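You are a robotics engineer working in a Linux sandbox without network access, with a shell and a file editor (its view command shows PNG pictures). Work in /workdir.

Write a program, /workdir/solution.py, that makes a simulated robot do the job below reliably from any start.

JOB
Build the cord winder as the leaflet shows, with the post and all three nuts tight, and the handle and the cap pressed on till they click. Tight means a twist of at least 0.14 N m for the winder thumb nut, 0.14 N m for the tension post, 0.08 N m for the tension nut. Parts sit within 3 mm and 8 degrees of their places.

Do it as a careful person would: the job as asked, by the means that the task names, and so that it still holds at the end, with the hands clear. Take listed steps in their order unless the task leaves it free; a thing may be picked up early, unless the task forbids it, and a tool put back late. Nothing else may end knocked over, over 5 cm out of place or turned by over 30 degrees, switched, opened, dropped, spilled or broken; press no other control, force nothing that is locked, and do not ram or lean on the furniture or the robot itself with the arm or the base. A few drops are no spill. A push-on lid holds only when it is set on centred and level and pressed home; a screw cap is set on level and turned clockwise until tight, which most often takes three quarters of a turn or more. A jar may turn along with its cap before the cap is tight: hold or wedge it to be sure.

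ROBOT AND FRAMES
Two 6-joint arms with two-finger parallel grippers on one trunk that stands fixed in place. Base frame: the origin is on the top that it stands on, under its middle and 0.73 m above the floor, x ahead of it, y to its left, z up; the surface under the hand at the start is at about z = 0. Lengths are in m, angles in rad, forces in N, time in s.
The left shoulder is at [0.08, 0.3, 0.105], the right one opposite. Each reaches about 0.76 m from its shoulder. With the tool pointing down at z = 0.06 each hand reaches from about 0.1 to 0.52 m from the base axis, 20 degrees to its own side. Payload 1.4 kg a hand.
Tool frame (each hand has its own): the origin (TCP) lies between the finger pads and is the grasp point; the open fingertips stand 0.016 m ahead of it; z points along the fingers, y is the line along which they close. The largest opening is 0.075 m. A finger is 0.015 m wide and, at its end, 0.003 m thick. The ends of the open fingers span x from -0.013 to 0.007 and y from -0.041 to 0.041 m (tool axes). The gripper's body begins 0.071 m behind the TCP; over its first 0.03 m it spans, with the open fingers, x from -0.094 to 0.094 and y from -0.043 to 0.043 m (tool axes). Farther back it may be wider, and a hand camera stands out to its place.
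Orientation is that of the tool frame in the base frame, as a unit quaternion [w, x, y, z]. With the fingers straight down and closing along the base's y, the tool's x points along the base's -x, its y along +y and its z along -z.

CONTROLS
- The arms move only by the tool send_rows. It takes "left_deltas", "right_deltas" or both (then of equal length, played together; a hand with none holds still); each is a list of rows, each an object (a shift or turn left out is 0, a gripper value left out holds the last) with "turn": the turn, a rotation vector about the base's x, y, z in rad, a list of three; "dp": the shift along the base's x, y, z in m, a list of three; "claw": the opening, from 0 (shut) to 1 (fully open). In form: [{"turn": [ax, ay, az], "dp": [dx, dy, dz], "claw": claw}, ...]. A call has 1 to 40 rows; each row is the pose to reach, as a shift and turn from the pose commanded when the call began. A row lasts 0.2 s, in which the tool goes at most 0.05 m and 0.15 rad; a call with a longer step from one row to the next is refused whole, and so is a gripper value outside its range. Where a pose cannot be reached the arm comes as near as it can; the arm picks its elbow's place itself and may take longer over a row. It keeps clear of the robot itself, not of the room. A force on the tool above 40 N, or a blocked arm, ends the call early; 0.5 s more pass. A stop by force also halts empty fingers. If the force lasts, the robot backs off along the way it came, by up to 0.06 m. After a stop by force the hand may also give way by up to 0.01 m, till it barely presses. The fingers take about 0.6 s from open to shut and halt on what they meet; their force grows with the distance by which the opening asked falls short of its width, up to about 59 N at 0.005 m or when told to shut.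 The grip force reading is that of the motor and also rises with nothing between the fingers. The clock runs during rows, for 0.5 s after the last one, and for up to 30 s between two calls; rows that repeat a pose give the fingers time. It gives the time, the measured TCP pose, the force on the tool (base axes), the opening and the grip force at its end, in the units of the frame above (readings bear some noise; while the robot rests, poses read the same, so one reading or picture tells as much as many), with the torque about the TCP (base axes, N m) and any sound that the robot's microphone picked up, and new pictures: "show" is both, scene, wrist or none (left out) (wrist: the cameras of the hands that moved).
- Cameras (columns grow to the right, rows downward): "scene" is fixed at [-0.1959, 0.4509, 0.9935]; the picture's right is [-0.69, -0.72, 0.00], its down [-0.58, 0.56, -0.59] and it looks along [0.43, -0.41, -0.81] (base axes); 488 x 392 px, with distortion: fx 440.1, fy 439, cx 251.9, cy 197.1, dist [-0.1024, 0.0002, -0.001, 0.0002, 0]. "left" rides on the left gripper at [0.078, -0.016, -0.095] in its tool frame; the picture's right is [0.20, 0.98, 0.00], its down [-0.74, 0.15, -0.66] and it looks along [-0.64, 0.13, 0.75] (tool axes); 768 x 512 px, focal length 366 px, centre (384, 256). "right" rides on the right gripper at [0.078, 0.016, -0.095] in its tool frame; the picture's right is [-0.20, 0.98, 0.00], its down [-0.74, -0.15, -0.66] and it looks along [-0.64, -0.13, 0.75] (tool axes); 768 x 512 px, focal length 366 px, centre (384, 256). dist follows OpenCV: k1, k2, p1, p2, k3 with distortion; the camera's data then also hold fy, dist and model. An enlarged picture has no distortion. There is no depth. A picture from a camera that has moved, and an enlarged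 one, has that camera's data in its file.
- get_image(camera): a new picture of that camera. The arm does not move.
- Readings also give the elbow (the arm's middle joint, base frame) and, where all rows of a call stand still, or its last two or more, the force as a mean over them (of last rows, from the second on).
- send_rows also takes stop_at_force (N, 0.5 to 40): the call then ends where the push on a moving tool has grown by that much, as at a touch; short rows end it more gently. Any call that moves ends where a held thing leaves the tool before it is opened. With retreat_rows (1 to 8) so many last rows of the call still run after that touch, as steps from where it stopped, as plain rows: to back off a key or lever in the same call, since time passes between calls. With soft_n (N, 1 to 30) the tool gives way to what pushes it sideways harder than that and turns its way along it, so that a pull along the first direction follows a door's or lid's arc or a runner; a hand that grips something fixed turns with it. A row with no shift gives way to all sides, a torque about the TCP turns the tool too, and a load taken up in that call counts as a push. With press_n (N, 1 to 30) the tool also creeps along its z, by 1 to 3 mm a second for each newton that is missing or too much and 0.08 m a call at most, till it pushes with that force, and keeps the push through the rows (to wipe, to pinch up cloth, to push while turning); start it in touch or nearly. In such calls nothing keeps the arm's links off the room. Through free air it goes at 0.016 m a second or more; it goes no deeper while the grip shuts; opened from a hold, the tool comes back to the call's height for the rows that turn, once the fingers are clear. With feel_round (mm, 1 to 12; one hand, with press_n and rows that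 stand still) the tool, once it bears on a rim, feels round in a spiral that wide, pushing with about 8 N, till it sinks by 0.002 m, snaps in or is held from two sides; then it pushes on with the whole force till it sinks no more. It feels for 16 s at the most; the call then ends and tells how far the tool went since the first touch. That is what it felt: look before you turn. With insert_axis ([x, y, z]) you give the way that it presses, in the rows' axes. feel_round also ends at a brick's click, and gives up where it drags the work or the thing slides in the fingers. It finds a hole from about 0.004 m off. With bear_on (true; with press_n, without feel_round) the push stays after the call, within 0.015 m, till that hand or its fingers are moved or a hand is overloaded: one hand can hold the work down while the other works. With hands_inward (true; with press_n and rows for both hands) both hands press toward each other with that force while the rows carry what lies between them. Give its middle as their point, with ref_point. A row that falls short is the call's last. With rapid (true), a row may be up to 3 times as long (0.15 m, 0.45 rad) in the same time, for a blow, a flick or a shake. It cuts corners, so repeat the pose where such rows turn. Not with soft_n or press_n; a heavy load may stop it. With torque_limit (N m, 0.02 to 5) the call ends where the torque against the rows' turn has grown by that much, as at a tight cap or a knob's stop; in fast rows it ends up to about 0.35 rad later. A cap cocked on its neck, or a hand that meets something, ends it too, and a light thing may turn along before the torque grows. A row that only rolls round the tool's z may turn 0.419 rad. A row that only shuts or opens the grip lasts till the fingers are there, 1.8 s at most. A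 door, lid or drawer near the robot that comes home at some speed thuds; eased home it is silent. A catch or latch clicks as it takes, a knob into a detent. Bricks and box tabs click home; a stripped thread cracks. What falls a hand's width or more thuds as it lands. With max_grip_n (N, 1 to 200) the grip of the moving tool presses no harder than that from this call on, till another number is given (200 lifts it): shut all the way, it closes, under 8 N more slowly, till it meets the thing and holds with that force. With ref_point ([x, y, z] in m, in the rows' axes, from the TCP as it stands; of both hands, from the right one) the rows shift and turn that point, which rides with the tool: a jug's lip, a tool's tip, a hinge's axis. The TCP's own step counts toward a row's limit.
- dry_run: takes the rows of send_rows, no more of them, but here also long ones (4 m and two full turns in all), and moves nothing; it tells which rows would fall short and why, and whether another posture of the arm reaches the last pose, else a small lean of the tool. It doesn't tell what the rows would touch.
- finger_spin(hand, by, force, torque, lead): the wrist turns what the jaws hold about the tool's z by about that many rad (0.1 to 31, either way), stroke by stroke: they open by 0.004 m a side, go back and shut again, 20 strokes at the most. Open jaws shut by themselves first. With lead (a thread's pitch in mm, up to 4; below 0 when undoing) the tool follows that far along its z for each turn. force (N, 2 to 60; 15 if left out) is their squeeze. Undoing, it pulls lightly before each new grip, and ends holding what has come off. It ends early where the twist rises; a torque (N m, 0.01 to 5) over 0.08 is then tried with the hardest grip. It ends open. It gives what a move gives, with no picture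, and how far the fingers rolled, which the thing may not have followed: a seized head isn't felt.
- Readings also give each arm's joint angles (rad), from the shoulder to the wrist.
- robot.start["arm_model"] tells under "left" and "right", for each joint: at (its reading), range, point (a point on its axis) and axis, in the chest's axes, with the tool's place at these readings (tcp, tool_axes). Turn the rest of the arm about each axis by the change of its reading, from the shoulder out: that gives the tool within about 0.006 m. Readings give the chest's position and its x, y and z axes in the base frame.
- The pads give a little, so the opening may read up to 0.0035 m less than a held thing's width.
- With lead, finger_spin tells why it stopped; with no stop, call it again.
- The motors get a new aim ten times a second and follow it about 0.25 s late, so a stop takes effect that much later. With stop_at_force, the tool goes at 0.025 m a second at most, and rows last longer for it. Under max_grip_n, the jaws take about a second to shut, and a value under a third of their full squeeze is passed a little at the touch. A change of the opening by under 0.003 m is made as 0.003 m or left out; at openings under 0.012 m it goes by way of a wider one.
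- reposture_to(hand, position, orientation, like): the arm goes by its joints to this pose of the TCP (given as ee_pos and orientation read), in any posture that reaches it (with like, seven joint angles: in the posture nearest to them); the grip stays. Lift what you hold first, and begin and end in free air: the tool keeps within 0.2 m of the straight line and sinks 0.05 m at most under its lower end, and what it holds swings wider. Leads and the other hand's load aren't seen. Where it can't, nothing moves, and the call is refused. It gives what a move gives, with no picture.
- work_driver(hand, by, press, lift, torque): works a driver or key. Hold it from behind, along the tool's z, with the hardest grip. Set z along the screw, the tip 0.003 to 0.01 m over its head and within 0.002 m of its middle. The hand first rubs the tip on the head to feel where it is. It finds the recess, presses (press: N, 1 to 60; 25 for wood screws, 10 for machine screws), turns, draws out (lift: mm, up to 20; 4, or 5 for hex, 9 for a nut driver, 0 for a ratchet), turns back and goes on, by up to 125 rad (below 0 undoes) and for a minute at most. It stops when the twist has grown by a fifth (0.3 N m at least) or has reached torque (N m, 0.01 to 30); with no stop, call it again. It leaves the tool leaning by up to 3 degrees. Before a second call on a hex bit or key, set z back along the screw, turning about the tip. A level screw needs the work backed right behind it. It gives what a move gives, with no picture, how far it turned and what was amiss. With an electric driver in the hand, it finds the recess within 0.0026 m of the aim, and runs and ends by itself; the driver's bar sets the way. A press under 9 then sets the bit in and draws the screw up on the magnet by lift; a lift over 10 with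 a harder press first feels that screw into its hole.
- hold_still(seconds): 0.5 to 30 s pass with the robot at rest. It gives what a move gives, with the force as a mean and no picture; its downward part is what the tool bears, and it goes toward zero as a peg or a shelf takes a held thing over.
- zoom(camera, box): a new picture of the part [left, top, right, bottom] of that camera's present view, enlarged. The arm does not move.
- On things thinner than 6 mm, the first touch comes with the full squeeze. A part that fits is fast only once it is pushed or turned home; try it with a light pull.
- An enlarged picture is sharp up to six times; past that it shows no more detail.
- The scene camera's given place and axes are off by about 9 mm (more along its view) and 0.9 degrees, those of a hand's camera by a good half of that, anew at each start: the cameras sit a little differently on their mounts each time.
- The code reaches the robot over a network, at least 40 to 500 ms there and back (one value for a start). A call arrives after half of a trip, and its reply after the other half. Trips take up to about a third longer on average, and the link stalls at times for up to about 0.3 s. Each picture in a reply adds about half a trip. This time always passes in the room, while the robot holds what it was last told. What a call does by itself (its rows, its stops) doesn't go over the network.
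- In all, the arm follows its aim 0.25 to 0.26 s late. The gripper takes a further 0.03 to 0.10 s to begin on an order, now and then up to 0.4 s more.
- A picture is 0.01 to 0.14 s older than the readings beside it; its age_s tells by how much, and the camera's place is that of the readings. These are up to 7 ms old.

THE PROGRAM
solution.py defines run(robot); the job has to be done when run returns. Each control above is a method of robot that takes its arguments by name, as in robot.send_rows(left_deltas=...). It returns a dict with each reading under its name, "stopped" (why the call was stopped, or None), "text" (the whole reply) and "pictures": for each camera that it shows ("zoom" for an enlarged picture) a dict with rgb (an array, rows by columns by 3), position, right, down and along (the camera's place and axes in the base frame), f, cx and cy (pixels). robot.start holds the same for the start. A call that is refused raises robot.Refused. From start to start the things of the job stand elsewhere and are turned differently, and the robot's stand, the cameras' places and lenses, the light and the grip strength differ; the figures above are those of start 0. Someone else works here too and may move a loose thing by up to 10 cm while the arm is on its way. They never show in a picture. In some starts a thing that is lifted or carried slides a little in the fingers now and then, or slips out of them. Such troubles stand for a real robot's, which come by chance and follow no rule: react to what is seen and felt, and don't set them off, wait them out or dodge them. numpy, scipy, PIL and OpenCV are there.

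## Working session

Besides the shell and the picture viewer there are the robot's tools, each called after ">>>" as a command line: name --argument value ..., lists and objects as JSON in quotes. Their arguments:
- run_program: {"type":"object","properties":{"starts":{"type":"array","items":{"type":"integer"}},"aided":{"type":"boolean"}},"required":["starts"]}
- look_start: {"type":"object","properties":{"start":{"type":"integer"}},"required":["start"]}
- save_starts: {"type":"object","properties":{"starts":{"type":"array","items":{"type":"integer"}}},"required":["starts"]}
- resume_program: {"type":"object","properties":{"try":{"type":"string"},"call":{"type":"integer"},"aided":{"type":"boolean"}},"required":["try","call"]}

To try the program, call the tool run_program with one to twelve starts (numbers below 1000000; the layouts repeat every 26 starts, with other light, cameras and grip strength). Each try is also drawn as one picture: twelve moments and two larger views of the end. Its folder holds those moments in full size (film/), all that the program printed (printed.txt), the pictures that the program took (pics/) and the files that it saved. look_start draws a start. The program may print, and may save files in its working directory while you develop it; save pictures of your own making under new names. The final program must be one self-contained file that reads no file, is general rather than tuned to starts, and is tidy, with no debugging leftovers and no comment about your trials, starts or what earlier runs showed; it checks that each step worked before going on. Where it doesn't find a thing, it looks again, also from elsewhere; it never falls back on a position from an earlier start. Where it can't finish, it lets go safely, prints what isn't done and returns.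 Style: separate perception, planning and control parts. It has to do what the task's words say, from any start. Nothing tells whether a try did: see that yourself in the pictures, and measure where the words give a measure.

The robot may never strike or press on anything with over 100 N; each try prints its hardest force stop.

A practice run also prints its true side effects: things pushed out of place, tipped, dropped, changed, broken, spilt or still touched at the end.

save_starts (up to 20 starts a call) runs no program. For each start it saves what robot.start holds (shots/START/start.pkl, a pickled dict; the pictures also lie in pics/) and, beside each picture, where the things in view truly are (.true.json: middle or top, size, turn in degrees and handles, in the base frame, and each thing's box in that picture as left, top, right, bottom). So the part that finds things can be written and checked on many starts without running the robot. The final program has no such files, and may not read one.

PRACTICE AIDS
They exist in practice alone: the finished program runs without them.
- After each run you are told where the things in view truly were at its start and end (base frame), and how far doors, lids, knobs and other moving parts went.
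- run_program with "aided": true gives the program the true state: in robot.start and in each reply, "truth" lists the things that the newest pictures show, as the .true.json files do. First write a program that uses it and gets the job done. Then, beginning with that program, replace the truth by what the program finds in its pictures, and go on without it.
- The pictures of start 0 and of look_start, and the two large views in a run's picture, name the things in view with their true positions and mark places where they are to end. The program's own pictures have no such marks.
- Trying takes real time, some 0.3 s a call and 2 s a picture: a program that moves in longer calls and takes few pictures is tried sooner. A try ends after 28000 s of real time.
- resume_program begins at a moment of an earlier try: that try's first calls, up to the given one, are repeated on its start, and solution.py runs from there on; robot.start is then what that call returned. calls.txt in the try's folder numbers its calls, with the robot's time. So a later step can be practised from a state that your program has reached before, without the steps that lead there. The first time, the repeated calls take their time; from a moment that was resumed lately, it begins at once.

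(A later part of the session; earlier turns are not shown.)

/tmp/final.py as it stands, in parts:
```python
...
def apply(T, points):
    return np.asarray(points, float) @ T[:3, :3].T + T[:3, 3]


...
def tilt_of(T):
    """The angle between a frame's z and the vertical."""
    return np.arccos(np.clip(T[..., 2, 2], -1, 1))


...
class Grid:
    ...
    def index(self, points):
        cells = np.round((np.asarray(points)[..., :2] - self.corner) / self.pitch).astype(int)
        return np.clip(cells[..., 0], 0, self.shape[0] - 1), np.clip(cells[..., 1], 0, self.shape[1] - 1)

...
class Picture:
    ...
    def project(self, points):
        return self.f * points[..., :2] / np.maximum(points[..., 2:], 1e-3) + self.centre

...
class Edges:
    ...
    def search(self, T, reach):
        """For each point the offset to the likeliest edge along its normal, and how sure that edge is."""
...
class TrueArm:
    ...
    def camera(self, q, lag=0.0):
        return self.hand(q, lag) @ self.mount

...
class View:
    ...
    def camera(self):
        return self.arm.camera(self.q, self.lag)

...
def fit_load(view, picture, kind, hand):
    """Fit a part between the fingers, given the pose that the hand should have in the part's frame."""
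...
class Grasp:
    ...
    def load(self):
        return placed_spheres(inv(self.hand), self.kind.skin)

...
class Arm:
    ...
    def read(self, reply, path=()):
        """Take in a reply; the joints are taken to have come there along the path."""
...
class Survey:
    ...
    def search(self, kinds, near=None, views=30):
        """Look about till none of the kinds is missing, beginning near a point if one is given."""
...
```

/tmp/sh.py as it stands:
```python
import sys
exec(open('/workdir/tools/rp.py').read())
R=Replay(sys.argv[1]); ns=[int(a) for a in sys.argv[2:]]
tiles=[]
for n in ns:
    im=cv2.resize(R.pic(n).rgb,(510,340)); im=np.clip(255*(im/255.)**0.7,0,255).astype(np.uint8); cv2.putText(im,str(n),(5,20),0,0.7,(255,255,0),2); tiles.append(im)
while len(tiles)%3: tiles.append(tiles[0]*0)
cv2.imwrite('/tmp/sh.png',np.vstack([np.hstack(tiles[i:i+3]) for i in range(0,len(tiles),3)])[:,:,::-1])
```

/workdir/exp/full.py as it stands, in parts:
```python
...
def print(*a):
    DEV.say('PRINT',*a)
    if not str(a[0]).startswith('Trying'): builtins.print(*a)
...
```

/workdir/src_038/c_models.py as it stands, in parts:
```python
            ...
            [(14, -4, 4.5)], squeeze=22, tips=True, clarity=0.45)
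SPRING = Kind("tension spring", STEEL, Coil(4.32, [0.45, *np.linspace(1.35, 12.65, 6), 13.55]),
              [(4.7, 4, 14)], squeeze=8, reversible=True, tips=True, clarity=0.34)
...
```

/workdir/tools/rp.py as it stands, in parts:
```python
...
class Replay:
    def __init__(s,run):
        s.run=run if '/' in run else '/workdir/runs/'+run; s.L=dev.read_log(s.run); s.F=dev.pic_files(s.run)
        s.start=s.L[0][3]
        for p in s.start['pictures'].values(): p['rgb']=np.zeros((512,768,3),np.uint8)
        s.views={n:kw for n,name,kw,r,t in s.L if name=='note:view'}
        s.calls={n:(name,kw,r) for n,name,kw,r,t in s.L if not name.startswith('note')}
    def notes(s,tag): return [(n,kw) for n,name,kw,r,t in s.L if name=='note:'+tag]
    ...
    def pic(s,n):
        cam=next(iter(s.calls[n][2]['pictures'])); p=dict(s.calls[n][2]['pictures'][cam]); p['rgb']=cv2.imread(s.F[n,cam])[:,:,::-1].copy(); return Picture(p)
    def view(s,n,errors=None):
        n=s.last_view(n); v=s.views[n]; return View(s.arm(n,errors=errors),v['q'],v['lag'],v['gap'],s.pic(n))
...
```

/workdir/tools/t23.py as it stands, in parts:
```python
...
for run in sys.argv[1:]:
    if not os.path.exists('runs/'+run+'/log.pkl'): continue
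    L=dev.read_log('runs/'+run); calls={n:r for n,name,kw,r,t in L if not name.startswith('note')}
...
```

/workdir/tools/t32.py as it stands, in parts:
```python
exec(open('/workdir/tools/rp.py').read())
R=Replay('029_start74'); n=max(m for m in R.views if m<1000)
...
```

View /tmp/sh.png

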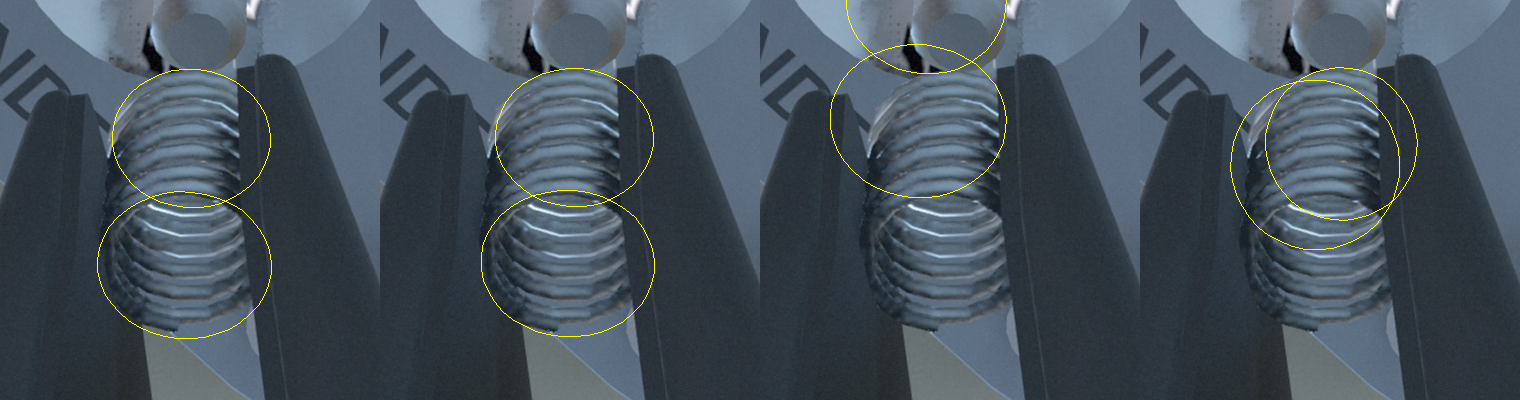

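```bash
cd /workdir; cat > /tmp/ld4.py <<'E'
exec(open('/workdir/tools/rp.py').read())
import os
orig=fit_closely; rec=[]
def fit_closely(*a): 
    f=orig(*a); rec.append(f); return f
def texture(pic,T):
    g=cv2.GaussianBlur(np.log(pic.rgb.sum(-1,dtype=np.float32)+30),(0,0),1.5)
    m=np.hypot(cv2.Sobel(g,-1,1,0),cv2.Sobel(g,-1,0,1))
    mask=np.zeros(g.shape,np.uint8); cv2.fillConvexPoly(mask,cv2.convexHull(pic.project(apply(T,SPRING.mesh.vertices)).astype(np.int32)),1)
    return m[mask>0].sum(), mask.sum()
out=[]
for run in sorted(os.listdir('/workdir/runs')):
    if not run[:3].isdigit() or int(run[:3])<22 or int(run[:3])==28 or int(run[:3])%2!=int(sys.argv[1]) or not os.path.exists('/workdir/runs/'+run+'/log.pkl'): continue
    try: R=Replay(run)
    except Exception as e: continue
    for n,kw in R.notes('load'):
        if kw['kind']=='tension spring':
            try:
                rec.clear(); v=R.view(n,kw['errors']); pic=R.pic(n); f=fit_load(v,pic,SPRING,kw['hand'])
            except Exception as e: continue
            tr=[t for t in R.calls[n][2].get('truth',[]) if 'spring' in t['name']]
            if not tr: continue
            row=[]
            for g in rec:
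                W=v.camera@g.pose
                row.append((g.support,*texture(pic,g.pose),(apply(W,SPRING.mesh.centre)[2]-tr[0]['centre'][2])*1e3,min(tilt_of(W),np.pi-tilt_of(W))/DEG,min(tr[0]['tilt'],180-tr[0]['tilt']),np.linalg.norm((g.pose-rec[0].pose)[:3,3])*1e3))
            out.append((run,n,[g is f for g in rec].index(True),np.array(row)))
pickle.dump(out,open('/tmp/ld4_%s.pkl'%sys.argv[1],'wb'))
E
(python /tmp/ld4.py 0 & python /tmp/ld4.py 1; wait); cat > /tmp/q.py <<'E'
import pickle,numpy as np
o=pickle.load(open('/tmp/ld4_0.pkl','rb'))+pickle.load(open('/tmp/ld4_1.pkl','rb'))
print(len(o))
for run,n,ch,r in o:
    if ch or (r[1:,0]>r[0,0]+0.03).any() and r[r[:,0].argmax(),6]>1.5 or abs(r[0,3])>2.5 or abs(r[0,4]-r[0,5])>6:
        print(run,n,ch,'true tilt %d'%r[0,5],' | '.join('s%.2f tx%.2f A%.2f dz%.1f t%.0f d%.1f'%(x[0],x[1]/r[0,1],x[2]/r[0,2],x[3],x[4],x[6]) for x in r))
E
python /tmp/q.py
```

```text
287
026_start111 916 0 true tilt 0 s0.18 tx1.00 A1.00 dz0.9 t1 d0.0 | s0.25 tx0.80 A0.96 dz-4.9 t1 d7.3 | s0.21 tx0.95 A1.06 dz-3.4 t16 d6.1
026_start114 448 2 true tilt 1 s0.26 tx1.00 A1.00 dz1.0 t2 d0.0 | s0.31 tx1.02 A0.93 dz1.9 t1 d5.3 | s0.40 tx1.02 A0.91 dz0.8 t21 d2.6
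026_start114 996 2 true tilt 8 s0.15 tx1.00 A1.00 dz1.9 t8 d0.0 | s0.30 tx0.96 A1.07 dz5.5 t7 d4.5 | s0.50 tx0.90 A0.90 dz2.6 t2 d3.8
026_start117 974 1 true tilt 0 s0.25 tx1.00 A1.00 dz1.6 t2 d0.0 | s0.39 tx1.14 A1.05 dz0.2 t1 d2.6 | s0.38 tx0.92 A0.91 dz0.1 t14 d2.0
026_start120 910 0 true tilt 0 s0.29 tx1.00 A1.00 dz0.8 t1 d0.0 | s0.16 tx0.77 A1.01 dz-1.8 t1 d7.5 | s0.33 tx0.65 A0.64 dz-5.1 t28 d8.0
026_start128 863 0 true tilt 1 s0.21 tx1.00 A1.00 dz1.5 t0 d0.0 | s0.22 tx1.00 A1.01 dz2.9 t1 d1.5 | s0.30 tx0.65 A0.65 dz-3.2 t27 d6.6
034_start183 795 1 true tilt 0 s0.21 tx1.00 A1.00 dz-0.4 t2 d0.0 | s0.33 tx1.03 A0.97 dz-0.5 t1 d2.6 | s0.31 tx0.94 A0.93 dz-1.2 t8 d4.3
034_start184 124 0 true tilt 1 s0.21 tx1.00 A1.00 dz0.1 t0 d0.0 | s0.26 tx1.02 A0.94 dz-2.0 t1 d3.9 | s0.16 tx0.63 A0.70 dz1.7 t27 d9.0
034_start185 865 0 true tilt 0 s0.25 tx1.00 A1.00 dz-0.6 t1 d0.0 | s0.31 tx0.89 A0.92 dz-5.2 t0 d4.7 | s0.12 tx0.96 A0.87 dz-4.5 t5 d4.1
034_start185 872 2 true tilt 0 s0.27 tx1.00 A1.00 dz0.1 t0 d0.0 | s0.32 tx0.91 A0.92 dz-4.5 t0 d4.8 | s0.39 tx0.77 A0.73 dz-4.7 t20 d4.8
034_start185 876 0 true tilt 20 s0.30 tx1.00 A1.00 dz-4.1 t0 d0.0 | s0.31 tx0.92 A0.93 dz-8.6 t0 d4.5 | s0.29 tx0.90 A0.98 dz-9.8 t9 d5.9
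034_start185 882 0 true tilt 20 s0.37 tx1.00 A1.00 dz-4.3 t0 d0.0 | s0.37 tx0.93 A0.95 dz-8.0 t1 d3.7 | s0.30 tx0.86 A0.97 dz-6.9 t1 d3.4
034_start188 923 0 true tilt 0 s0.27 tx1.00 A1.00 dz1.4 t1 d0.0 | s0.24 tx0.79 A0.98 dz5.0 t0 d4.3 | s0.32 tx0.72 A0.89 dz2.8 t13 d4.0
034_start189 962 0 true tilt 0 s0.27 tx1.00 A1.00 dz2.6 t1 d0.0 | s0.23 tx0.75 A0.97 dz-2.0 t0 d6.6 | s0.26 tx0.91 A1.02 dz-1.3 t9 d5.2
034_start189 968 0 true tilt 1 s0.23 tx1.00 A1.00 dz0.9 t1 d0.0 | s0.26 tx1.03 A1.06 dz3.6 t1 d3.7 | s0.22 tx0.95 A1.11 dz-1.7 t21 d7.9
034_start190 967 0 true tilt 0 s0.26 tx1.00 A1.00 dz-0.5 t1 d0.0 | s0.28 tx0.78 A0.90 dz-7.3 t1 d7.6 | s0.32 tx0.75 A0.78 dz-2.3 t16 d5.9
034_start190 975 2 true tilt 1 s0.28 tx1.00 A1.00 dz-0.1 t1 d0.0 | s0.26 tx0.89 A0.94 dz-4.2 t0 d4.5 | s0.36 tx0.67 A0.70 dz-3.7 t27 d5.1
034_start190 979 0 true tilt 28 s0.29 tx1.00 A1.00 dz-3.2 t1 d0.0 | s0.23 tx0.75 A0.98 dz-4.9 t1 d4.7 | s0.31 tx0.76 A1.01 dz-4.8 t8 d6.2
034_start190 988 0 true tilt 29 s0.28 tx1.00 A1.00 dz-2.8 t0 d0.0 | s0.21 tx0.53 A1.04 dz-1.9 t1 d6.9 | s0.28 tx0.63 A1.04 dz-1.9 t9 d7.5
034_start193 928 0 true tilt 1 s0.20 tx1.00 A1.00 dz-0.4 t1 d0.0 | s0.17 tx0.94 A0.95 dz-3.4 t0 d3.1 | s0.24 tx0.79 A0.77 dz-4.6 t16 d4.9
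034_start194 963 0 true tilt 0 s0.19 tx1.00 A1.00 dz-0.9 t2 d0.0 | s0.23 tx0.95 A0.97 dz-2.7 t1 d2.1 | s0.22 tx0.77 A1.01 dz-0.3 t6 d3.8
036_start215 913 0 true tilt 0 s0.27 tx1.00 A1.00 dz0.4 t1 d0.0 | s0.35 tx0.89 A0.92 dz-4.5 t2 d6.3 | s0.26 tx0.78 A0.78 dz-3.2 t17 d7.0
036_start215 920 0 true tilt 1 s0.34 tx1.00 A1.00 dz-5.1 t1 d0.0 | s0.32 tx0.95 A0.96 dz-7.2 t2 d2.7 | s0.28 tx0.95 A1.05 dz-10.2 t19 d7.3
036_start224 885 0 true tilt 0 s0.26 tx1.00 A1.00 dz0.6 t1 d0.0 | s0.22 tx0.61 A0.96 dz1.8 t0 d6.1 | s0.33 tx0.97 A0.97 dz-2.9 t10 d3.5
036_start227 1120 2 true tilt 0 s0.23 tx1.00 A1.00 dz1.8 t0 d0.0 | s0.22 tx0.79 A1.00 dz-1.0 t1 d7.5 | s0.39 tx0.66 A0.66 dz-2.6 t25 d4.5
036_start227 1124 0 true tilt 26 s0.32 tx1.00 A1.00 dz-2.3 t3 d0.0 | s0.23 tx0.84 A0.95 dz-5.8 t1 d4.3 | s0.11 tx0.76 A1.27 dz-2.0 t18 d10.7
036_start227 1131 0 true tilt 28 s0.33 tx1.00 A1.00 dz-2.8 t0 d0.0 | s0.37 tx0.92 A0.93 dz-7.7 t0 d5.0 | s0.31 tx0.96 A1.01 dz-6.8 t8 d4.1
036_start227 1137 0 true tilt 29 s0.34 tx1.00 A1.00 dz-2.6 t0 d0.0 | s0.37 tx0.90 A0.92 dz-8.4 t0 d5.8 | s0.30 tx0.91 A0.97 dz-8.1 t8 d5.6
036_start227 1142 0 true tilt 29 s0.38 tx1.00 A1.00 dz-2.6 t0 d0.0 | s0.25 tx0.85 A0.96 dz-5.9 t0 d4.2 | s0.29 tx0.95 A1.09 dz-7.3 t14 d5.6
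036_start229 940 2 true tilt 1 s0.25 tx1.00 A1.00 dz1.7 t0 d0.0 | s0.21 tx0.78 A0.96 dz-3.5 t0 d7.8 | s0.42 tx0.74 A0.72 dz-1.1 t22 d2.8
036_start229 944 0 true tilt 22 s0.36 tx1.00 A1.00 dz-0.5 t2 d0.0 | s0.18 tx0.76 A1.01 dz-1.7 t1 d5.7 | s0.27 tx0.88 A1.15 dz-1.5 t11 d7.5
036_start229 951 0 true tilt 24 s0.33 tx1.00 A1.00 dz-0.6 t1 d0.0 | s0.33 tx0.93 A0.94 dz-5.3 t1 d4.7 | s0.27 tx0.94 A1.13 dz1.6 t9 d7.1
036_start229 958 0 true tilt 25 s0.34 tx1.00 A1.00 dz0.8 t0 d0.0 | s0.36 tx0.93 A0.94 dz-3.5 t1 d4.3 | s0.25 tx0.97 A1.11 dz1.1 t11 d6.7
036_start229 963 0 true tilt 25 s0.34 tx1.00 A1.00 dz0.6 t1 d0.0 | s0.25 tx0.72 A0.97 dz-3.0 t0 d4.7 | s0.23 tx0.73 A0.98 dz-2.8 t2 d4.5
036_start230 940 0 true tilt 1 s0.23 tx1.00 A1.00 dz1.1 t1 d0.0 | s0.26 tx1.03 A1.03 dz1.7 t0 d2.1 | s0.31 tx0.62 A0.60 dz-5.0 t30 d9.8
036_start251 139 0 true tilt 0 s0.31 tx1.00 A1.00 dz0.6 t1 d0.0 | s0.31 tx1.00 A1.00 dz0.2 t1 d0.5 | s0.34 tx0.93 A0.92 dz-1.3 t25 d1.6
036_start251 879 1 true tilt 0 s0.26 tx1.00 A1.00 dz0.8 t1 d0.0 | s0.37 tx1.06 A0.98 dz-1.1 t1 d1.9 | s0.27 tx0.97 A0.95 dz0.2 t5 d1.0
038_start242 986 0 true tilt 1 s0.20 tx1.00 A1.00 dz0.1 t1 d0.0 | s0.22 tx0.96 A1.00 dz-1.2 t0 d2.4 | s0.29 tx0.60 A0.67 dz-3.3 t27 d2.8
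038_start246 968 0 true tilt 1 s0.20 tx1.00 A1.00 dz-0.3 t1 d0.0 | s0.21 tx0.95 A0.99 dz-2.1 t0 d1.7 | s0.26 tx0.91 A0.99 dz-5.8 t17 d5.8
038_start247 914 2 true tilt 1 s0.24 tx1.00 A1.00 dz0.4 t1 d0.0 | s0.27 tx0.84 A0.95 dz2.8 t0 d4.2 | s0.34 tx0.76 A0.89 dz1.4 t17 d4.1
038_start247 917 0 true tilt 18 s0.52 tx1.00 A1.00 dz2.9 t0 d0.0 | s0.40 tx0.79 A0.93 dz5.7 t0 d6.8 | s0.29 tx0.92 A0.98 dz4.5 t16 d5.0
038_start247 922 0 true tilt 19 s0.44 tx1.00 A1.00 dz3.3 t1 d0.0 | s0.42 tx0.78 A0.93 dz6.1 t2 d5.9 | s0.26 tx0.73 A0.99 dz8.8 t19 d6.8
038_start248 995 0 true tilt 0 s0.26 tx1.00 A1.00 dz0.2 t1 d0.0 | s0.22 tx0.87 A0.95 dz-0.1 t1 d4.4 | s0.31 tx1.00 A0.98 dz-2.4 t13 d2.9
038_start248 1010 0 true tilt 2 s0.28 tx1.00 A1.00 dz0.3 t0 d0.0 | s0.34 tx1.01 A1.01 dz1.8 t0 d1.7 | s0.29 tx0.98 A0.97 dz-2.4 t14 d3.3
038_start248 1016 0 true tilt 2 s0.28 tx1.00 A1.00 dz0.2 t0 d0.0 | s0.34 tx0.98 A0.97 dz-0.2 t1 d2.9 | s0.28 tx0.99 A0.98 dz-2.4 t13 d3.0
038_start248 1025 1 true tilt 2 s0.28 tx1.00 A1.00 dz0.2 t0 d0.0 | s0.37 tx1.02 A1.01 dz1.7 t0 d1.7 | s0.27 tx0.98 A0.98 dz-2.5 t14 d3.2
038_start250 897 2 true tilt 0 s0.23 tx1.00 A1.00 dz0.1 t1 d0.0 | s0.21 tx0.96 A0.93 dz-2.5 t1 d2.6 | s0.32 tx0.75 A0.75 dz-3.0 t15 d6.1
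038_start250 901 0 true tilt 15 s0.26 tx1.00 A1.00 dz-3.3 t0 d0.0 | s0.33 tx0.88 A0.89 dz-9.9 t0 d6.7 | s0.19 tx0.54 A0.81 dz-6.9 t17 d8.2
038_start250 906 0 true tilt 14 s0.28 tx1.00 A1.00 dz-4.3 t1 d0.0 | s0.30 tx0.90 A0.94 dz-8.9 t0 d5.0 | s0.25 tx0.60 A0.78 dz-10.5 t16 d9.2
038_start250 960 2 true tilt 9 s0.16 tx1.00 A1.00 dz1.8 t7 d0.0 | s0.32 tx0.97 A1.00 dz1.2 t7 d2.4 | s0.43 tx0.88 A0.87 dz0.7 t4 d1.8
038_start253 898 2 true tilt 1 s0.21 tx1.00 A1.00 dz-0.9 t0 d0.0 | s0.24 tx0.81 A0.99 dz-3.7 t1 d8.2 | s0.34 tx0.68 A0.66 dz-5.3 t25 d4.5
038_start253 901 2 true tilt 25 s0.23 tx1.00 A1.00 dz-3.9 t1 d0.0 | s0.29 tx0.89 A0.91 dz-8.4 t1 d4.6 | s0.37 tx0.82 A0.87 dz-11.3 t8 d7.4
038_start253 908 0 true tilt 33 s0.30 tx1.00 A1.00 dz-11.2 t2 d0.0 | s0.26 tx0.83 A0.91 dz-16.4 t0 d5.3 | s0.32 tx0.88 A0.97 dz-12.5 t8 d2.3
038_start255 878 0 true tilt 1 s0.22 tx1.00 A1.00 dz0.1 t2 d0.0 | s0.21 tx0.76 A0.99 dz-3.9 t1 d7.2 | s0.26 tx0.48 A0.69 dz-5.6 t28 d5.1
038_start255 887 0 true tilt 0 s0.22 tx1.00 A1.00 dz0.2 t0 d0.0 | s0.24 tx0.85 A0.91 dz-6.0 t1 d6.4 | s0.26 tx0.69 A0.70 dz-2.7 t24 d2.9
025_start100 962 0 true tilt 1 s0.19 tx1.00 A1.00 dz2.7 t1 d0.0 | s0.25 tx1.18 A1.02 dz1.4 t0 d4.0 | s0.26 tx1.17 A1.04 dz-1.5 t8 d5.6
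025_start101 876 0 true tilt 0 s0.39 tx1.00 A1.00 dz0.1 t0 d0.0 | s0.39 tx0.98 A0.96 dz-1.0 t1 d2.5 | s0.42 tx0.86 A0.89 dz-0.8 t14 d2.9
025_start102 944 2 true tilt 0 s0.23 tx1.00 A1.00 dz-1.3 t1 d0.0 | s0.22 tx0.77 A1.00 dz-4.1 t1 d7.8 | s0.36 tx0.66 A0.68 dz-6.0 t23 d4.9
025_start102 948 0 true tilt 23 s0.33 tx1.00 A1.00 dz-5.0 t0 d0.0 | s0.34 tx0.89 A0.92 dz-10.3 t0 d5.4 | s0.31 tx0.93 A0.97 dz-10.9 t6 d6.0
025_start102 954 0 true tilt 23 s0.40 tx1.00 A1.00 dz-5.2 t0 d0.0 | s0.39 tx1.00 A1.01 dz-4.6 t0 d0.6 | s0.20 tx0.76 A1.02 dz-6.8 t8 d8.5
025_start91 924 0 true tilt 1 s0.31 tx1.00 A1.00 dz0.4 t1 d0.0 | s0.22 tx0.76 A0.98 dz-5.6 t2 d6.1 | s0.36 tx0.83 A0.89 dz-3.2 t13 d3.5
025_start94 867 2 true tilt 0 s0.28 tx1.00 A1.00 dz1.4 t1 d0.0 | s0.25 tx0.92 A0.97 dz0.5 t1 d2.2 | s0.37 tx0.64 A0.67 dz0.4 t25 d1.2
025_start94 871 0 true tilt 24 s0.33 tx1.00 A1.00 dz1.3 t3 d0.0 | s0.19 tx0.82 A0.97 dz-1.4 t1 d4.5 | s0.22 tx0.82 A1.10 dz0.3 t9 d5.0
025_start94 879 0 true tilt 27 s0.29 tx1.00 A1.00 dz1.5 t0 d0.0 | s0.29 tx0.91 A0.94 dz-3.3 t1 d4.9 | s0.35 tx0.77 A1.04 dz0.7 t6 d8.4
025_start94 886 0 true tilt 28 s0.34 tx1.00 A1.00 dz1.2 t1 d0.0 | s0.34 tx0.80 A1.01 dz1.2 t3 d7.4 | s0.40 tx0.89 A1.05 dz1.3 t7 d7.8
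025_start94 892 0 true tilt 31 s0.32 tx1.00 A1.00 dz1.1 t0 d0.0 | s0.32 tx0.91 A0.90 dz-5.5 t2 d6.7 | s0.35 tx0.92 A0.97 dz-4.5 t9 d5.9
025_start94 899 0 true tilt 32 s0.45 tx1.00 A1.00 dz1.0 t3 d0.0 | s0.45 tx0.93 A0.93 dz-4.0 t3 d5.0 | s0.41 tx0.95 A0.95 dz-4.5 t8 d5.6
025_start94 906 0 true tilt 31 s0.44 tx1.00 A1.00 dz0.9 t3 d0.0 | s0.46 tx0.93 A0.94 dz-4.1 t3 d4.9 | s0.37 tx0.99 A0.98 dz-4.4 t8 d5.3
025_start94 911 0 true tilt 29 s0.46 tx1.00 A1.00 dz0.5 t2 d0.0 | s0.19 tx0.62 A1.00 dz-1.5 t2 d7.7 | s0.18 tx0.79 A1.06 dz-0.1 t9 d7.4
025_start94 917 0 true tilt 28 s0.43 tx1.00 A1.00 dz0.9 t2 d0.0 | s0.30 tx0.94 A0.96 dz-1.7 t0 d2.9 | s0.29 tx1.02 A1.04 dz1.6 t3 d1.5
025_start94 925 0 true tilt 30 s0.48 tx1.00 A1.00 dz0.5 t2 d0.0 | s0.20 tx0.71 A1.04 dz0.2 t2 d6.1 | s0.40 tx1.01 A1.01 dz-2.9 t7 d3.4
025_start94 929 0 true tilt 28 s0.38 tx1.00 A1.00 dz1.9 t1 d0.0 | s0.32 tx0.97 A0.97 dz-0.7 t0 d2.7 | s0.29 tx0.83 A1.10 dz-0.3 t11 d9.6
025_start94 936 0 true tilt 31 s0.46 tx1.00 A1.00 dz1.2 t3 d0.0 | s0.44 tx0.95 A0.95 dz-4.3 t1 d5.5 | s0.41 tx0.99 A1.01 dz-3.6 t9 d4.8
025_start94 942 0 true tilt 29 s0.40 tx1.00 A1.00 dz1.4 t1 d0.0 | s0.33 tx0.80 A1.02 dz0.5 t2 d6.3 | s0.36 tx0.86 A1.04 dz-1.8 t9 d8.0
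025_start94 948 0 true tilt 29 s0.38 tx1.00 A1.00 dz0.4 t1 d0.0 | s0.31 tx0.95 A0.94 dz-5.0 t3 d5.5 | s0.33 tx0.81 A1.04 dz-0.7 t8 d7.8
025_start94 954 0 true tilt 30 s0.49 tx1.00 A1.00 dz0.9 t2 d0.0 | s0.49 tx0.93 A0.96 dz-3.8 t2 d4.7 | s0.43 tx0.97 A1.02 dz-3.4 t8 d4.4
025_start94 962 0 true tilt 28 s0.39 tx1.00 A1.00 dz0.8 t1 d0.0 | s0.35 tx0.95 A0.95 dz-4.3 t2 d5.2 | s0.31 tx1.00 A1.05 dz-3.2 t9 d4.6
025_start94 969 0 true tilt 30 s0.47 tx1.00 A1.00 dz0.3 t2 d0.0 | s0.42 tx0.93 A0.97 dz-4.0 t3 d4.3 | s0.42 tx0.96 A0.98 dz-5.4 t7 d5.8
025_start94 977 0 true tilt 28 s0.43 tx1.00 A1.00 dz0.5 t1 d0.0 | s0.37 tx0.98 A0.97 dz-3.0 t2 d3.7 | s0.23 tx0.87 A1.30 dz2.6 t17 d10.6
025_start94 983 0 true tilt 30 s0.48 tx1.00 A1.00 dz0.6 t2 d0.0 | s0.50 tx0.96 A0.97 dz-4.1 t2 d4.7 | s0.39 tx1.12 A1.06 dz-3.5 t9 d4.2
025_start94 987 0 true tilt 28 s0.44 tx1.00 A1.00 dz0.7 t1 d0.0 | s0.22 tx0.61 A1.03 dz-1.6 t1 d7.8 | s0.20 tx0.72 A1.07 dz-0.6 t7 d7.7
025_start94 994 0 true tilt 29 s0.41 tx1.00 A1.00 dz0.1 t0 d0.0 | s0.35 tx0.99 A0.95 dz-5.2 t2 d5.5 | s0.37 tx1.00 A1.05 dz-4.8 t9 d5.2
025_start94 999 0 true tilt 30 s0.40 tx1.00 A1.00 dz0.6 t1 d0.0 | s0.35 tx1.01 A0.94 dz-5.3 t3 d6.0 | s0.39 tx1.00 A1.00 dz-3.7 t8 d4.6
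025_start94 1005 0 true tilt 30 s0.45 tx1.00 A1.00 dz1.0 t0 d0.0 | s0.38 tx1.02 A1.07 dz1.6 t2 d0.6 | s0.28 tx1.08 A1.10 dz1.3 t8 d1.2
025_start95 1015 0 true tilt 0 s0.24 tx1.00 A1.00 dz-0.5 t0 d0.0 | s0.25 tx0.96 A1.01 dz-0.0 t1 d1.1 | s0.29 tx0.67 A0.69 dz-6.0 t22 d8.4
025_start95 1022 0 true tilt 0 s0.20 tx1.00 A1.00 dz-0.2 t0 d0.0 | s0.22 tx0.85 A0.99 dz-5.0 t2 d7.8 | s0.26 tx0.73 A0.71 dz-3.4 t25 d2.5
025_start99 1009 0 true tilt 0 s0.25 tx1.00 A1.00 dz1.3 t0 d0.0 | s0.20 tx0.72 A0.95 dz-4.9 t1 d8.1 | s0.32 tx0.64 A0.64 dz-3.4 t27 d5.3
025_start99 1016 2 true tilt 0 s0.25 tx1.00 A1.00 dz0.8 t0 d0.0 | s0.23 tx0.97 A1.03 dz2.5 t0 d1.7 | s0.34 tx0.68 A0.68 dz-2.0 t24 d2.7
025_start99 1020 0 true tilt 24 s0.29 tx1.00 A1.00 dz-0.4 t1 d0.0 | s0.19 tx0.81 A0.93 dz-4.3 t1 d5.3 | s0.19 tx0.87 A1.43 dz0.3 t27 d12.4
025_start99 1026 0 true tilt 23 s0.28 tx1.00 A1.00 dz-0.8 t0 d0.0 | s0.24 tx0.78 A0.92 dz-6.8 t1 d6.8 | s0.19 tx0.95 A1.39 dz-2.0 t25 d11.9
025_start99 1033 0 true tilt 23 s0.28 tx1.00 A1.00 dz-1.1 t1 d0.0 | s0.21 tx0.80 A0.94 dz-6.7 t1 d6.6 | s0.23 tx0.96 A1.38 dz-2.8 t23 d11.7
025_start99 1040 0 true tilt 24 s0.31 tx1.00 A1.00 dz-0.3 t1 d0.0 | s0.17 tx0.74 A0.96 dz-2.7 t1 d3.8 | s0.16 tx0.86 A1.45 dz2.0 t24 d12.1
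027_start131 876 1 true tilt 0 s0.31 tx1.00 A1.00 dz-0.6 t1 d0.0 | s0.43 tx1.08 A0.97 dz-0.2 t0 d2.6 | s0.26 tx1.00 A0.93 dz-1.1 t19 d1.0
027_start132 854 0 true tilt 0 s0.28 tx1.00 A1.00 dz1.1 t0 d0.0 | s0.30 tx0.99 A1.00 dz0.1 t2 d1.3 | s0.36 tx0.65 A0.64 dz-2.5 t28 d3.8
027_start132 863 0 true tilt 0 s0.27 tx1.00 A1.00 dz1.5 t1 d0.0 | s0.23 tx0.88 A0.96 dz-1.6 t1 d4.7 | s0.34 tx0.67 A0.67 dz-0.2 t26 d1.5
027_start133 786 0 true tilt 1 s0.19 tx1.00 A1.00 dz-0.3 t1 d0.0 | s0.20 tx0.93 A0.92 dz-3.9 t1 d3.6 | s0.30 tx0.74 A0.73 dz-3.4 t17 d3.1
027_start133 792 0 true tilt 2 s0.19 tx1.00 A1.00 dz-0.8 t1 d0.0 | s0.23 tx0.88 A0.92 dz-6.1 t1 d5.5 | s0.32 tx0.74 A0.75 dz-5.3 t25 d5.0
027_start135 864 0 true tilt 88 s0.39 tx1.00 A1.00 dz0.1 t90 d0.0 | s0.43 tx0.99 A0.96 dz-1.5 t90 d2.1 | s0.22 tx0.85 A0.78 dz-3.4 t69 d3.4
027_start135 886 2 true tilt 9 s0.33 tx1.00 A1.00 dz3.0 t7 d0.0 | s0.34 tx0.95 A0.99 dz4.1 t6 d1.2 | s0.41 tx0.88 A0.90 dz2.2 t0 d0.8
027_start136 1119 1 true tilt 0 s0.22 tx1.00 A1.00 dz0.7 t0 d0.0 | s0.33 tx0.97 A0.95 dz0.3 t0 d3.1 | s0.32 tx0.86 A0.87 dz-1.7 t15 d3.8
027_start136 1124 0 true tilt 0 s0.29 tx1.00 A1.00 dz-0.1 t1 d0.0 | s0.29 tx0.65 A0.94 dz2.6 t1 d6.5 | s0.32 tx0.70 A0.91 dz1.8 t13 d3.4
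027_start141 1036 0 true tilt 0 s0.20 tx1.00 A1.00 dz-0.4 t0 d0.0 | s0.24 tx0.91 A0.99 dz-2.1 t0 d2.4 | s0.26 tx0.67 A0.70 dz-4.6 t22 d8.7
027_start141 1045 0 true tilt 0 s0.17 tx1.00 A1.00 dz0.3 t0 d0.0 | s0.21 tx0.81 A1.00 dz-3.7 t1 d7.6 | s0.23 tx0.73 A0.73 dz-3.1 t22 d3.0
027_start142 1012 0 true tilt 1 s0.16 tx1.00 A1.00 dz0.4 t0 d0.0 | s0.21 tx0.84 A0.88 dz-7.4 t1 d8.7 | s0.26 tx0.99 A0.98 dz-2.9 t6 d3.4
027_start147 120 1 true tilt 16 s0.17 tx1.00 A1.00 dz-0.1 t0 d0.0 | s0.35 tx0.99 A0.94 dz-3.7 t1 d4.7 | s0.38 tx0.95 A0.89 dz0.7 t8 d3.4
027_start156 907 0 true tilt 1 s0.20 tx1.00 A1.00 dz0.3 t1 d0.0 | s0.31 tx0.91 A0.94 dz-3.7 t2 d4.5 | s0.29 tx0.55 A0.61 dz-4.8 t30 d7.0
029_start140 969 0 true tilt 0 s0.20 tx1.00 A1.00 dz-0.5 t1 d0.0 | s0.23 tx0.89 A0.99 dz-2.0 t0 d3.0 | s0.27 tx0.85 A0.91 dz-7.3 t5 d8.1
029_start140 976 0 true tilt 0 s0.17 tx1.00 A1.00 dz0.5 t0 d0.0 | s0.17 tx0.92 A0.99 dz-4.2 t2 d7.0 | s0.21 tx0.81 A0.77 dz-3.8 t17 d5.4
033_start192 440 0 true tilt 1 s0.18 tx1.00 A1.00 dz-6.3 t0 d0.0 | s0.21 tx1.32 A0.96 dz-3.8 t1 d3.6 | s0.22 tx0.97 A0.99 dz-7.1 t17 d3.6
033_start198 901 0 true tilt 0 s0.21 tx1.00 A1.00 dz1.0 t1 d0.0 | s0.20 tx0.77 A0.95 dz-4.8 t0 d8.0 | s0.26 tx0.51 A0.67 dz-4.1 t25 d4.7
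033_start198 906 2 true tilt 0 s0.20 tx1.00 A1.00 dz1.5 t1 d0.0 | s0.23 tx0.90 A0.92 dz-4.6 t1 d6.5 | s0.36 tx0.73 A0.73 dz1.9 t21 d0.9
033_start198 910 0 true tilt 21 s0.27 tx1.00 A1.00 dz3.9 t1 d0.0 | s0.16 tx0.82 A0.94 dz-0.6 t0 d5.7 | s0.32 tx0.91 A0.90 dz-4.2 t8 d8.0
033_start198 918 0 true tilt 24 s0.24 tx1.00 A1.00 dz1.8 t2 d0.0 | s0.17 tx0.82 A0.92 dz-2.9 t1 d5.5 | s0.32 tx0.89 A0.90 dz-6.3 t6 d8.1
033_start198 924 0 true tilt 23 s0.27 tx1.00 A1.00 dz1.9 t1 d0.0 | s0.16 tx0.84 A0.93 dz-2.5 t0 d5.4 | s0.35 tx0.90 A0.90 dz-6.4 t6 d8.3
033_start198 931 0 true tilt 22 s0.24 tx1.00 A1.00 dz2.3 t0 d0.0 | s0.22 tx0.66 A0.96 dz-1.4 t2 d5.4 | s0.22 tx0.68 A0.96 dz-1.0 t4 d4.3
033_start203 847 0 true tilt 1 s0.19 tx1.00 A1.00 dz1.1 t1 d0.0 | s0.15 tx0.82 A0.97 dz-3.3 t0 d7.9 | s0.30 tx0.59 A0.67 dz-4.4 t25 d5.0
033_start74 900 1 true tilt 1 s0.26 tx1.00 A1.00 dz1.2 t1 d0.0 | s0.35 tx1.06 A1.03 dz1.6 t1 d2.2 | s0.32 tx1.02 A0.98 dz-0.5 t2 d2.6
033_start74 909 0 true tilt 0 s0.28 tx1.00 A1.00 dz2.7 t0 d0.0 | s0.23 tx0.78 A1.00 dz-1.4 t2 d7.8 | s0.17 tx0.75 A0.93 dz-2.5 t4 d7.4
035_start190 921 0 true tilt 0 s0.30 tx1.00 A1.00 dz-0.2 t0 d0.0 | s0.29 tx0.83 A0.91 dz-5.9 t0 d6.2 | s0.36 tx0.79 A0.83 dz-2.6 t11 d4.4
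035_start190 927 0 true tilt 1 s0.28 tx1.00 A1.00 dz0.7 t0 d0.0 | s0.29 tx0.83 A0.90 dz-5.4 t1 d6.5 | s0.33 tx0.77 A0.81 dz-1.6 t13 d4.7
035_start218 441 0 true tilt 1 s0.34 tx1.00 A1.00 dz0.3 t2 d0.0 | s0.35 tx0.99 A0.93 dz1.3 t0 d6.0 | s0.40 tx0.89 A0.92 dz-1.7 t18 d2.6
035_start218 1221 0 true tilt 1 s0.28 tx1.00 A1.00 dz2.7 t1 d0.0 | s0.21 tx0.89 A1.00 dz-1.5 t1 d6.4 | s0.20 tx0.75 A0.73 dz0.7 t25 d1.8
035_start226 865 1 true tilt 1 s0.28 tx1.00 A1.00 dz-1.1 t1 d0.0 | s0.41 tx1.06 A1.02 dz0.7 t1 d1.8 | s0.25 tx0.79 A0.85 dz-7.3 t6 d8.0
035_start231 855 0 true tilt 1 s0.28 tx1.00 A1.00 dz-0.5 t0 d0.0 | s0.24 tx0.81 A0.96 dz3.3 t1 d5.3 | s0.35 tx0.85 A0.87 dz0.6 t27 d1.9
035_start231 862 0 true tilt 0 s0.28 tx1.00 A1.00 dz0.7 t0 d0.0 | s0.19 tx0.75 A0.99 dz-5.7 t1 d6.4 | s0.33 tx0.80 A0.86 dz1.3 t27 d1.8
035_start232 933 0 true tilt 0 s0.25 tx1.00 A1.00 dz-0.1 t1 d0.0 | s0.20 tx0.75 A0.98 dz-2.7 t1 d6.5 | s0.30 tx0.66 A0.67 dz-3.4 t24 d4.3
035_start232 939 2 true tilt 0 s0.21 tx1.00 A1.00 dz0.4 t2 d0.0 | s0.20 tx1.04 A1.03 dz-0.1 t1 d2.6 | s0.37 tx0.70 A0.68 dz-4.2 t24 d4.6
035_start232 943 0 true tilt 24 s0.21 tx1.00 A1.00 dz-4.0 t0 d0.0 | s0.14 tx0.80 A0.97 dz-7.0 t1 d4.7 | s0.23 tx0.75 A0.99 dz-5.3 t5 d5.2
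035_start232 949 0 true tilt 24 s0.25 tx1.00 A1.00 dz-3.5 t1 d0.0 | s0.19 tx0.69 A0.91 dz-9.1 t0 d6.3 | s0.28 tx0.97 A1.22 dz1.8 t10 d9.7
037_start234 865 0 true tilt 1 s0.28 tx1.00 A1.00 dz-0.6 t2 d0.0 | s0.31 tx0.86 A0.92 dz-4.9 t1 d5.3 | s0.32 tx0.70 A0.79 dz-1.7 t16 d5.7
037_start235 852 0 true tilt 0 s0.18 tx1.00 A1.00 dz-0.9 t1 d0.0 | s0.31 tx0.98 A0.95 dz-1.7 t0 d3.4 | s0.28 tx0.83 A0.92 dz-1.6 t5 d5.3
037_start235 859 2 true tilt 0 s0.18 tx1.00 A1.00 dz-0.4 t1 d0.0 | s0.22 tx0.83 A0.94 dz-6.4 t1 d6.3 | s0.37 tx0.75 A0.86 dz-5.2 t18 d6.3
037_start235 863 0 true tilt 18 s0.37 tx1.00 A1.00 dz-3.1 t2 d0.0 | s0.34 tx0.89 A0.93 dz-1.8 t1 d5.5 | s0.34 tx0.77 A0.88 dz-6.0 t5 d6.4
037_start235 868 0 true tilt 17 s0.35 tx1.00 A1.00 dz-3.2 t1 d0.0 | s0.39 tx0.95 A0.95 dz-2.1 t1 d4.1 | s0.43 tx1.02 A0.98 dz-2.3 t8 d3.8
037_start235 927 2 true tilt 8 s0.16 tx1.00 A1.00 dz1.7 t7 d0.0 | s0.34 tx0.93 A0.99 dz0.2 t7 d2.6 | s0.45 tx0.91 A0.90 dz0.6 t2 d3.6
037_start237 841 0 true tilt 0 s0.19 tx1.00 A1.00 dz0.1 t0 d0.0 | s0.21 tx0.97 A0.94 dz-2.5 t2 d2.8 | s0.28 tx0.81 A0.76 dz-2.0 t14 d2.0
037_start237 849 2 true tilt 0 s0.22 tx1.00 A1.00 dz0.1 t1 d0.0 | s0.18 tx0.98 A0.95 dz-4.3 t0 d4.5 | s0.37 tx0.79 A0.71 dz-4.8 t24 d5.0
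037_start237 853 0 true tilt 24 s0.31 tx1.00 A1.00 dz-4.8 t1 d0.0 | s0.30 tx0.94 A0.94 dz-9.7 t0 d5.0 | s0.37 tx0.93 A0.94 dz-10.1 t8 d5.7
037_start237 859 2 true tilt 23 s0.31 tx1.00 A1.00 dz-4.8 t0 d0.0 | s0.38 tx0.93 A0.93 dz-9.0 t2 d4.4 | s0.42 tx0.89 A0.94 dz-10.6 t8 d6.2
037_start238 945 0 true tilt 0 s0.19 tx1.00 A1.00 dz1.0 t1 d0.0 | s0.17 tx0.99 A0.97 dz-2.3 t0 d5.2 | s0.24 tx0.34 A0.66 dz2.3 t29 d11.1
037_start238 951 0 true tilt 0 s0.16 tx1.00 A1.00 dz0.6 t0 d0.0 | s0.20 tx1.10 A0.99 dz-2.8 t1 d4.9 | s0.26 tx0.83 A0.70 dz-2.0 t23 d2.0
037_start239 877 1 true tilt 90 s0.26 tx1.00 A1.00 dz-0.3 t89 d0.0 | s0.40 tx1.03 A0.96 dz-1.1 t89 d3.0 | s0.26 tx0.88 A1.01 dz-2.8 t83 d3.2
037_start240 932 2 true tilt 1 s0.23 tx1.00 A1.00 dz0.8 t1 d0.0 | s0.29 tx0.86 A0.99 dz5.4 t1 d4.9 | s0.35 tx0.81 A0.90 dz3.3 t14 d3.8
037_start240 936 0 true tilt 68 s0.19 tx1.00 A1.00 dz-2.8 t82 d0.0 | s0.24 tx0.85 A0.96 dz-5.9 t82 d3.4 | s0.29 tx0.78 A0.91 dz-9.0 t83 d4.4
037_start240 963 2 true tilt 9 s0.30 tx1.00 A1.00 dz1.3 t8 d0.0 | s0.30 tx0.96 A0.97 dz-0.2 t7 d1.5 | s0.41 tx0.90 A0.89 dz0.9 t1 d1.9
037_start243 1185 0 true tilt 0 s0.20 tx1.00 A1.00 dz1.1 t0 d0.0 | s0.27 tx0.92 A0.94 dz-3.4 t1 d5.2 | s0.21 tx0.73 A0.73 dz-0.7 t22 d4.0
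037_start244 472 0 true tilt 2 s0.29 tx1.00 A1.00 dz-1.2 t1 d0.0 | s0.19 tx0.89 A1.07 dz-3.5 t1 d4.1 | s0.34 tx0.75 A0.94 dz-5.2 t27 d3.3
```

```bash
cd /workdir; cat > /tmp/tl.py <<'E'
import os,re,collections
c=collections.Counter(); bad=collections.defaultdict(list)
for run in sorted(os.listdir('/workdir/runs')):
    p='/workdir/runs/'+run+'/log.txt'
    if not run[:3].isdigit() or int(run[:3])<33 or not os.path.exists(p): continue
    first=False
    for l in open(p):
        if ' STEP ' in l: step=l.split('STEP')[1].split(' t ')[0]
        if ' hover ' in l: first=True
        if ' gate ' in l and first and 'true z' in l:
            first=False; c[step]+=1
            m=re.search(r'true z (\S+) \(est (\S+)\) tilt (\d+)',l); t=int(m[3]); t=min(t,180-t); e=float(m[1])-float(m[2])
            if t>7 or abs(e)>3.5: bad[step].append('%s:%s t%d e%.0f'%(run.replace('_start','/'),l.split()[0],t,e))
for s in c: print(s,c[s],bad[s])
E
python /tmp/tl.py
```

```text
 reel pinion 66 []
 idler gear 66 []
 crank wheel 66 []
 crank handle 66 ['034/193:255 t2 e-4', '037/215:258 t1 e-4']
 idler cap 67 []
 thumb nut on the crank wheel 67 []
 drive flange 66 []
 reel core 65 []
 top flange 65 []
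 thumb nut on the reel 67 []
 tension post 66 []
 lower tension disc 65 ['035/232:835 t9 e1']
 upper tension disc 66 ['033/192:910 t21 e1', '035/190:859 t12 e1']
 tension spring 74 ['033/198:916 t24 e-2', '034/185:880 t20 e4', '034/190:986 t29 e3', '035/232:947 t24 e4', '036/215:918 t1 e5', '036/227:1129 t28 e3', '036/229:949 t24 e1', '037/235:866 t17 e3', '037/237:857 t23 e5', '038/247:920 t19 e-3', '038/250:904 t14 e4', '038/253:906 t33 e11']
 cord guide 69 ['034/189:994 t2 e6']
 tension nut 60 []
```

```bash
cd /workdir; cat > /tmp/ng.py <<'E'
import os,re,collections,numpy as np
z=collections.defaultdict(list)
for run in sorted(os.listdir('/workdir/runs')):
    p='/workdir/runs/'+run+'/log.txt'
    if not run[:3].isdigit() or int(run[:3])<33 or not os.path.exists(p): continue
    for l in open(p):
        if ' STEP ' in l: step=l.split('STEP')[1].split(' t ')[0]
        if ' check sup' in l:
            v=np.array(re.findall(r'\[(.*?)\]',l)[0].split(),float); s=float(l.split()[3])
            if s>0.3: z[step].append((v[2],s,run.replace('_start','/')+':'+l.split()[0]))
for s in z: print(s,len(z[s]),['%.1f s%.2f %s'%t for t in sorted(z[s])[:3]])
E
python /tmp/ng.py; python /tmp/sh.py 038_start254 880 886 902 935 938 952
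```

```text
 reel pinion 71 ['-0.9 s0.60 035/218:136', '-0.4 s0.63 034/188:142', '-0.4 s0.68 036/229:177']
 idler gear 105 ['-0.4 s0.68 035/232:210', '-0.4 s0.65 037/237:163', '-0.4 s0.64 034/188:179']
 crank wheel 66 ['-0.1 s0.66 036/251:251', '-0.1 s0.68 033/205:229', '-0.0 s0.71 036/229:272']
 crank handle 134 ['-1.2 s0.42 038/243:710', '-1.0 s0.39 034/182:272', '-0.9 s0.50 038/254:305']
 idler cap 77 ['0.1 s0.87 036/230:348', '0.4 s0.81 035/232:322', '0.5 s0.87 037/237:310']
 thumb nut on the crank wheel 73 ['-1.9 s0.52 033/201:435', '-1.9 s0.54 038/247:417', '-1.8 s0.50 034/185:460']
 drive flange 157 ['-2.4 s0.51 035/226:447', '-2.1 s0.56 035/216:487', '-2.0 s0.52 037/239:496']
 reel core 80 ['-0.3 s0.79 037/243:808', '0.1 s0.83 033/196:538', '0.2 s0.81 033/205:493']
 top flange 65 ['-1.8 s0.88 034/183:458', '-1.6 s0.86 037/243:846', '-1.5 s0.95 033/200:579']
 thumb nut on the reel 87 ['-2.0 s0.59 033/207:683', '-2.0 s0.61 035/225:1700', '-2.0 s0.63 036/225:674']
 tension post 129 ['-1.5 s0.67 035/225:1738', '-1.4 s0.56 036/251:805', '-1.3 s0.65 038/246:895']
 lower tension disc 64 ['-1.3 s0.85 034/185:823', '-1.0 s0.80 037/236:851', '-0.9 s0.75 036/224:832']
 upper tension disc 64 ['-6.9 s0.73 038/254:902', '-0.8 s0.76 037/237:826', '-0.7 s0.71 036/231:873']
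 tension spring 74 ['-2.1 s0.45 034/194:969', '-2.0 s0.46 033/198:954', '-1.6 s0.42 038/245:976']
 cord guide 63 ['-1.5 s0.71 034/185:945', '-1.5 s0.72 038/252:962', '-1.5 s0.96 035/232:1000']
 tension nut 116 ['-1.0 s0.67 037/239:1063', '-0.9 s0.67 033/197:1055', '-0.8 s0.66 036/225:1036']
```

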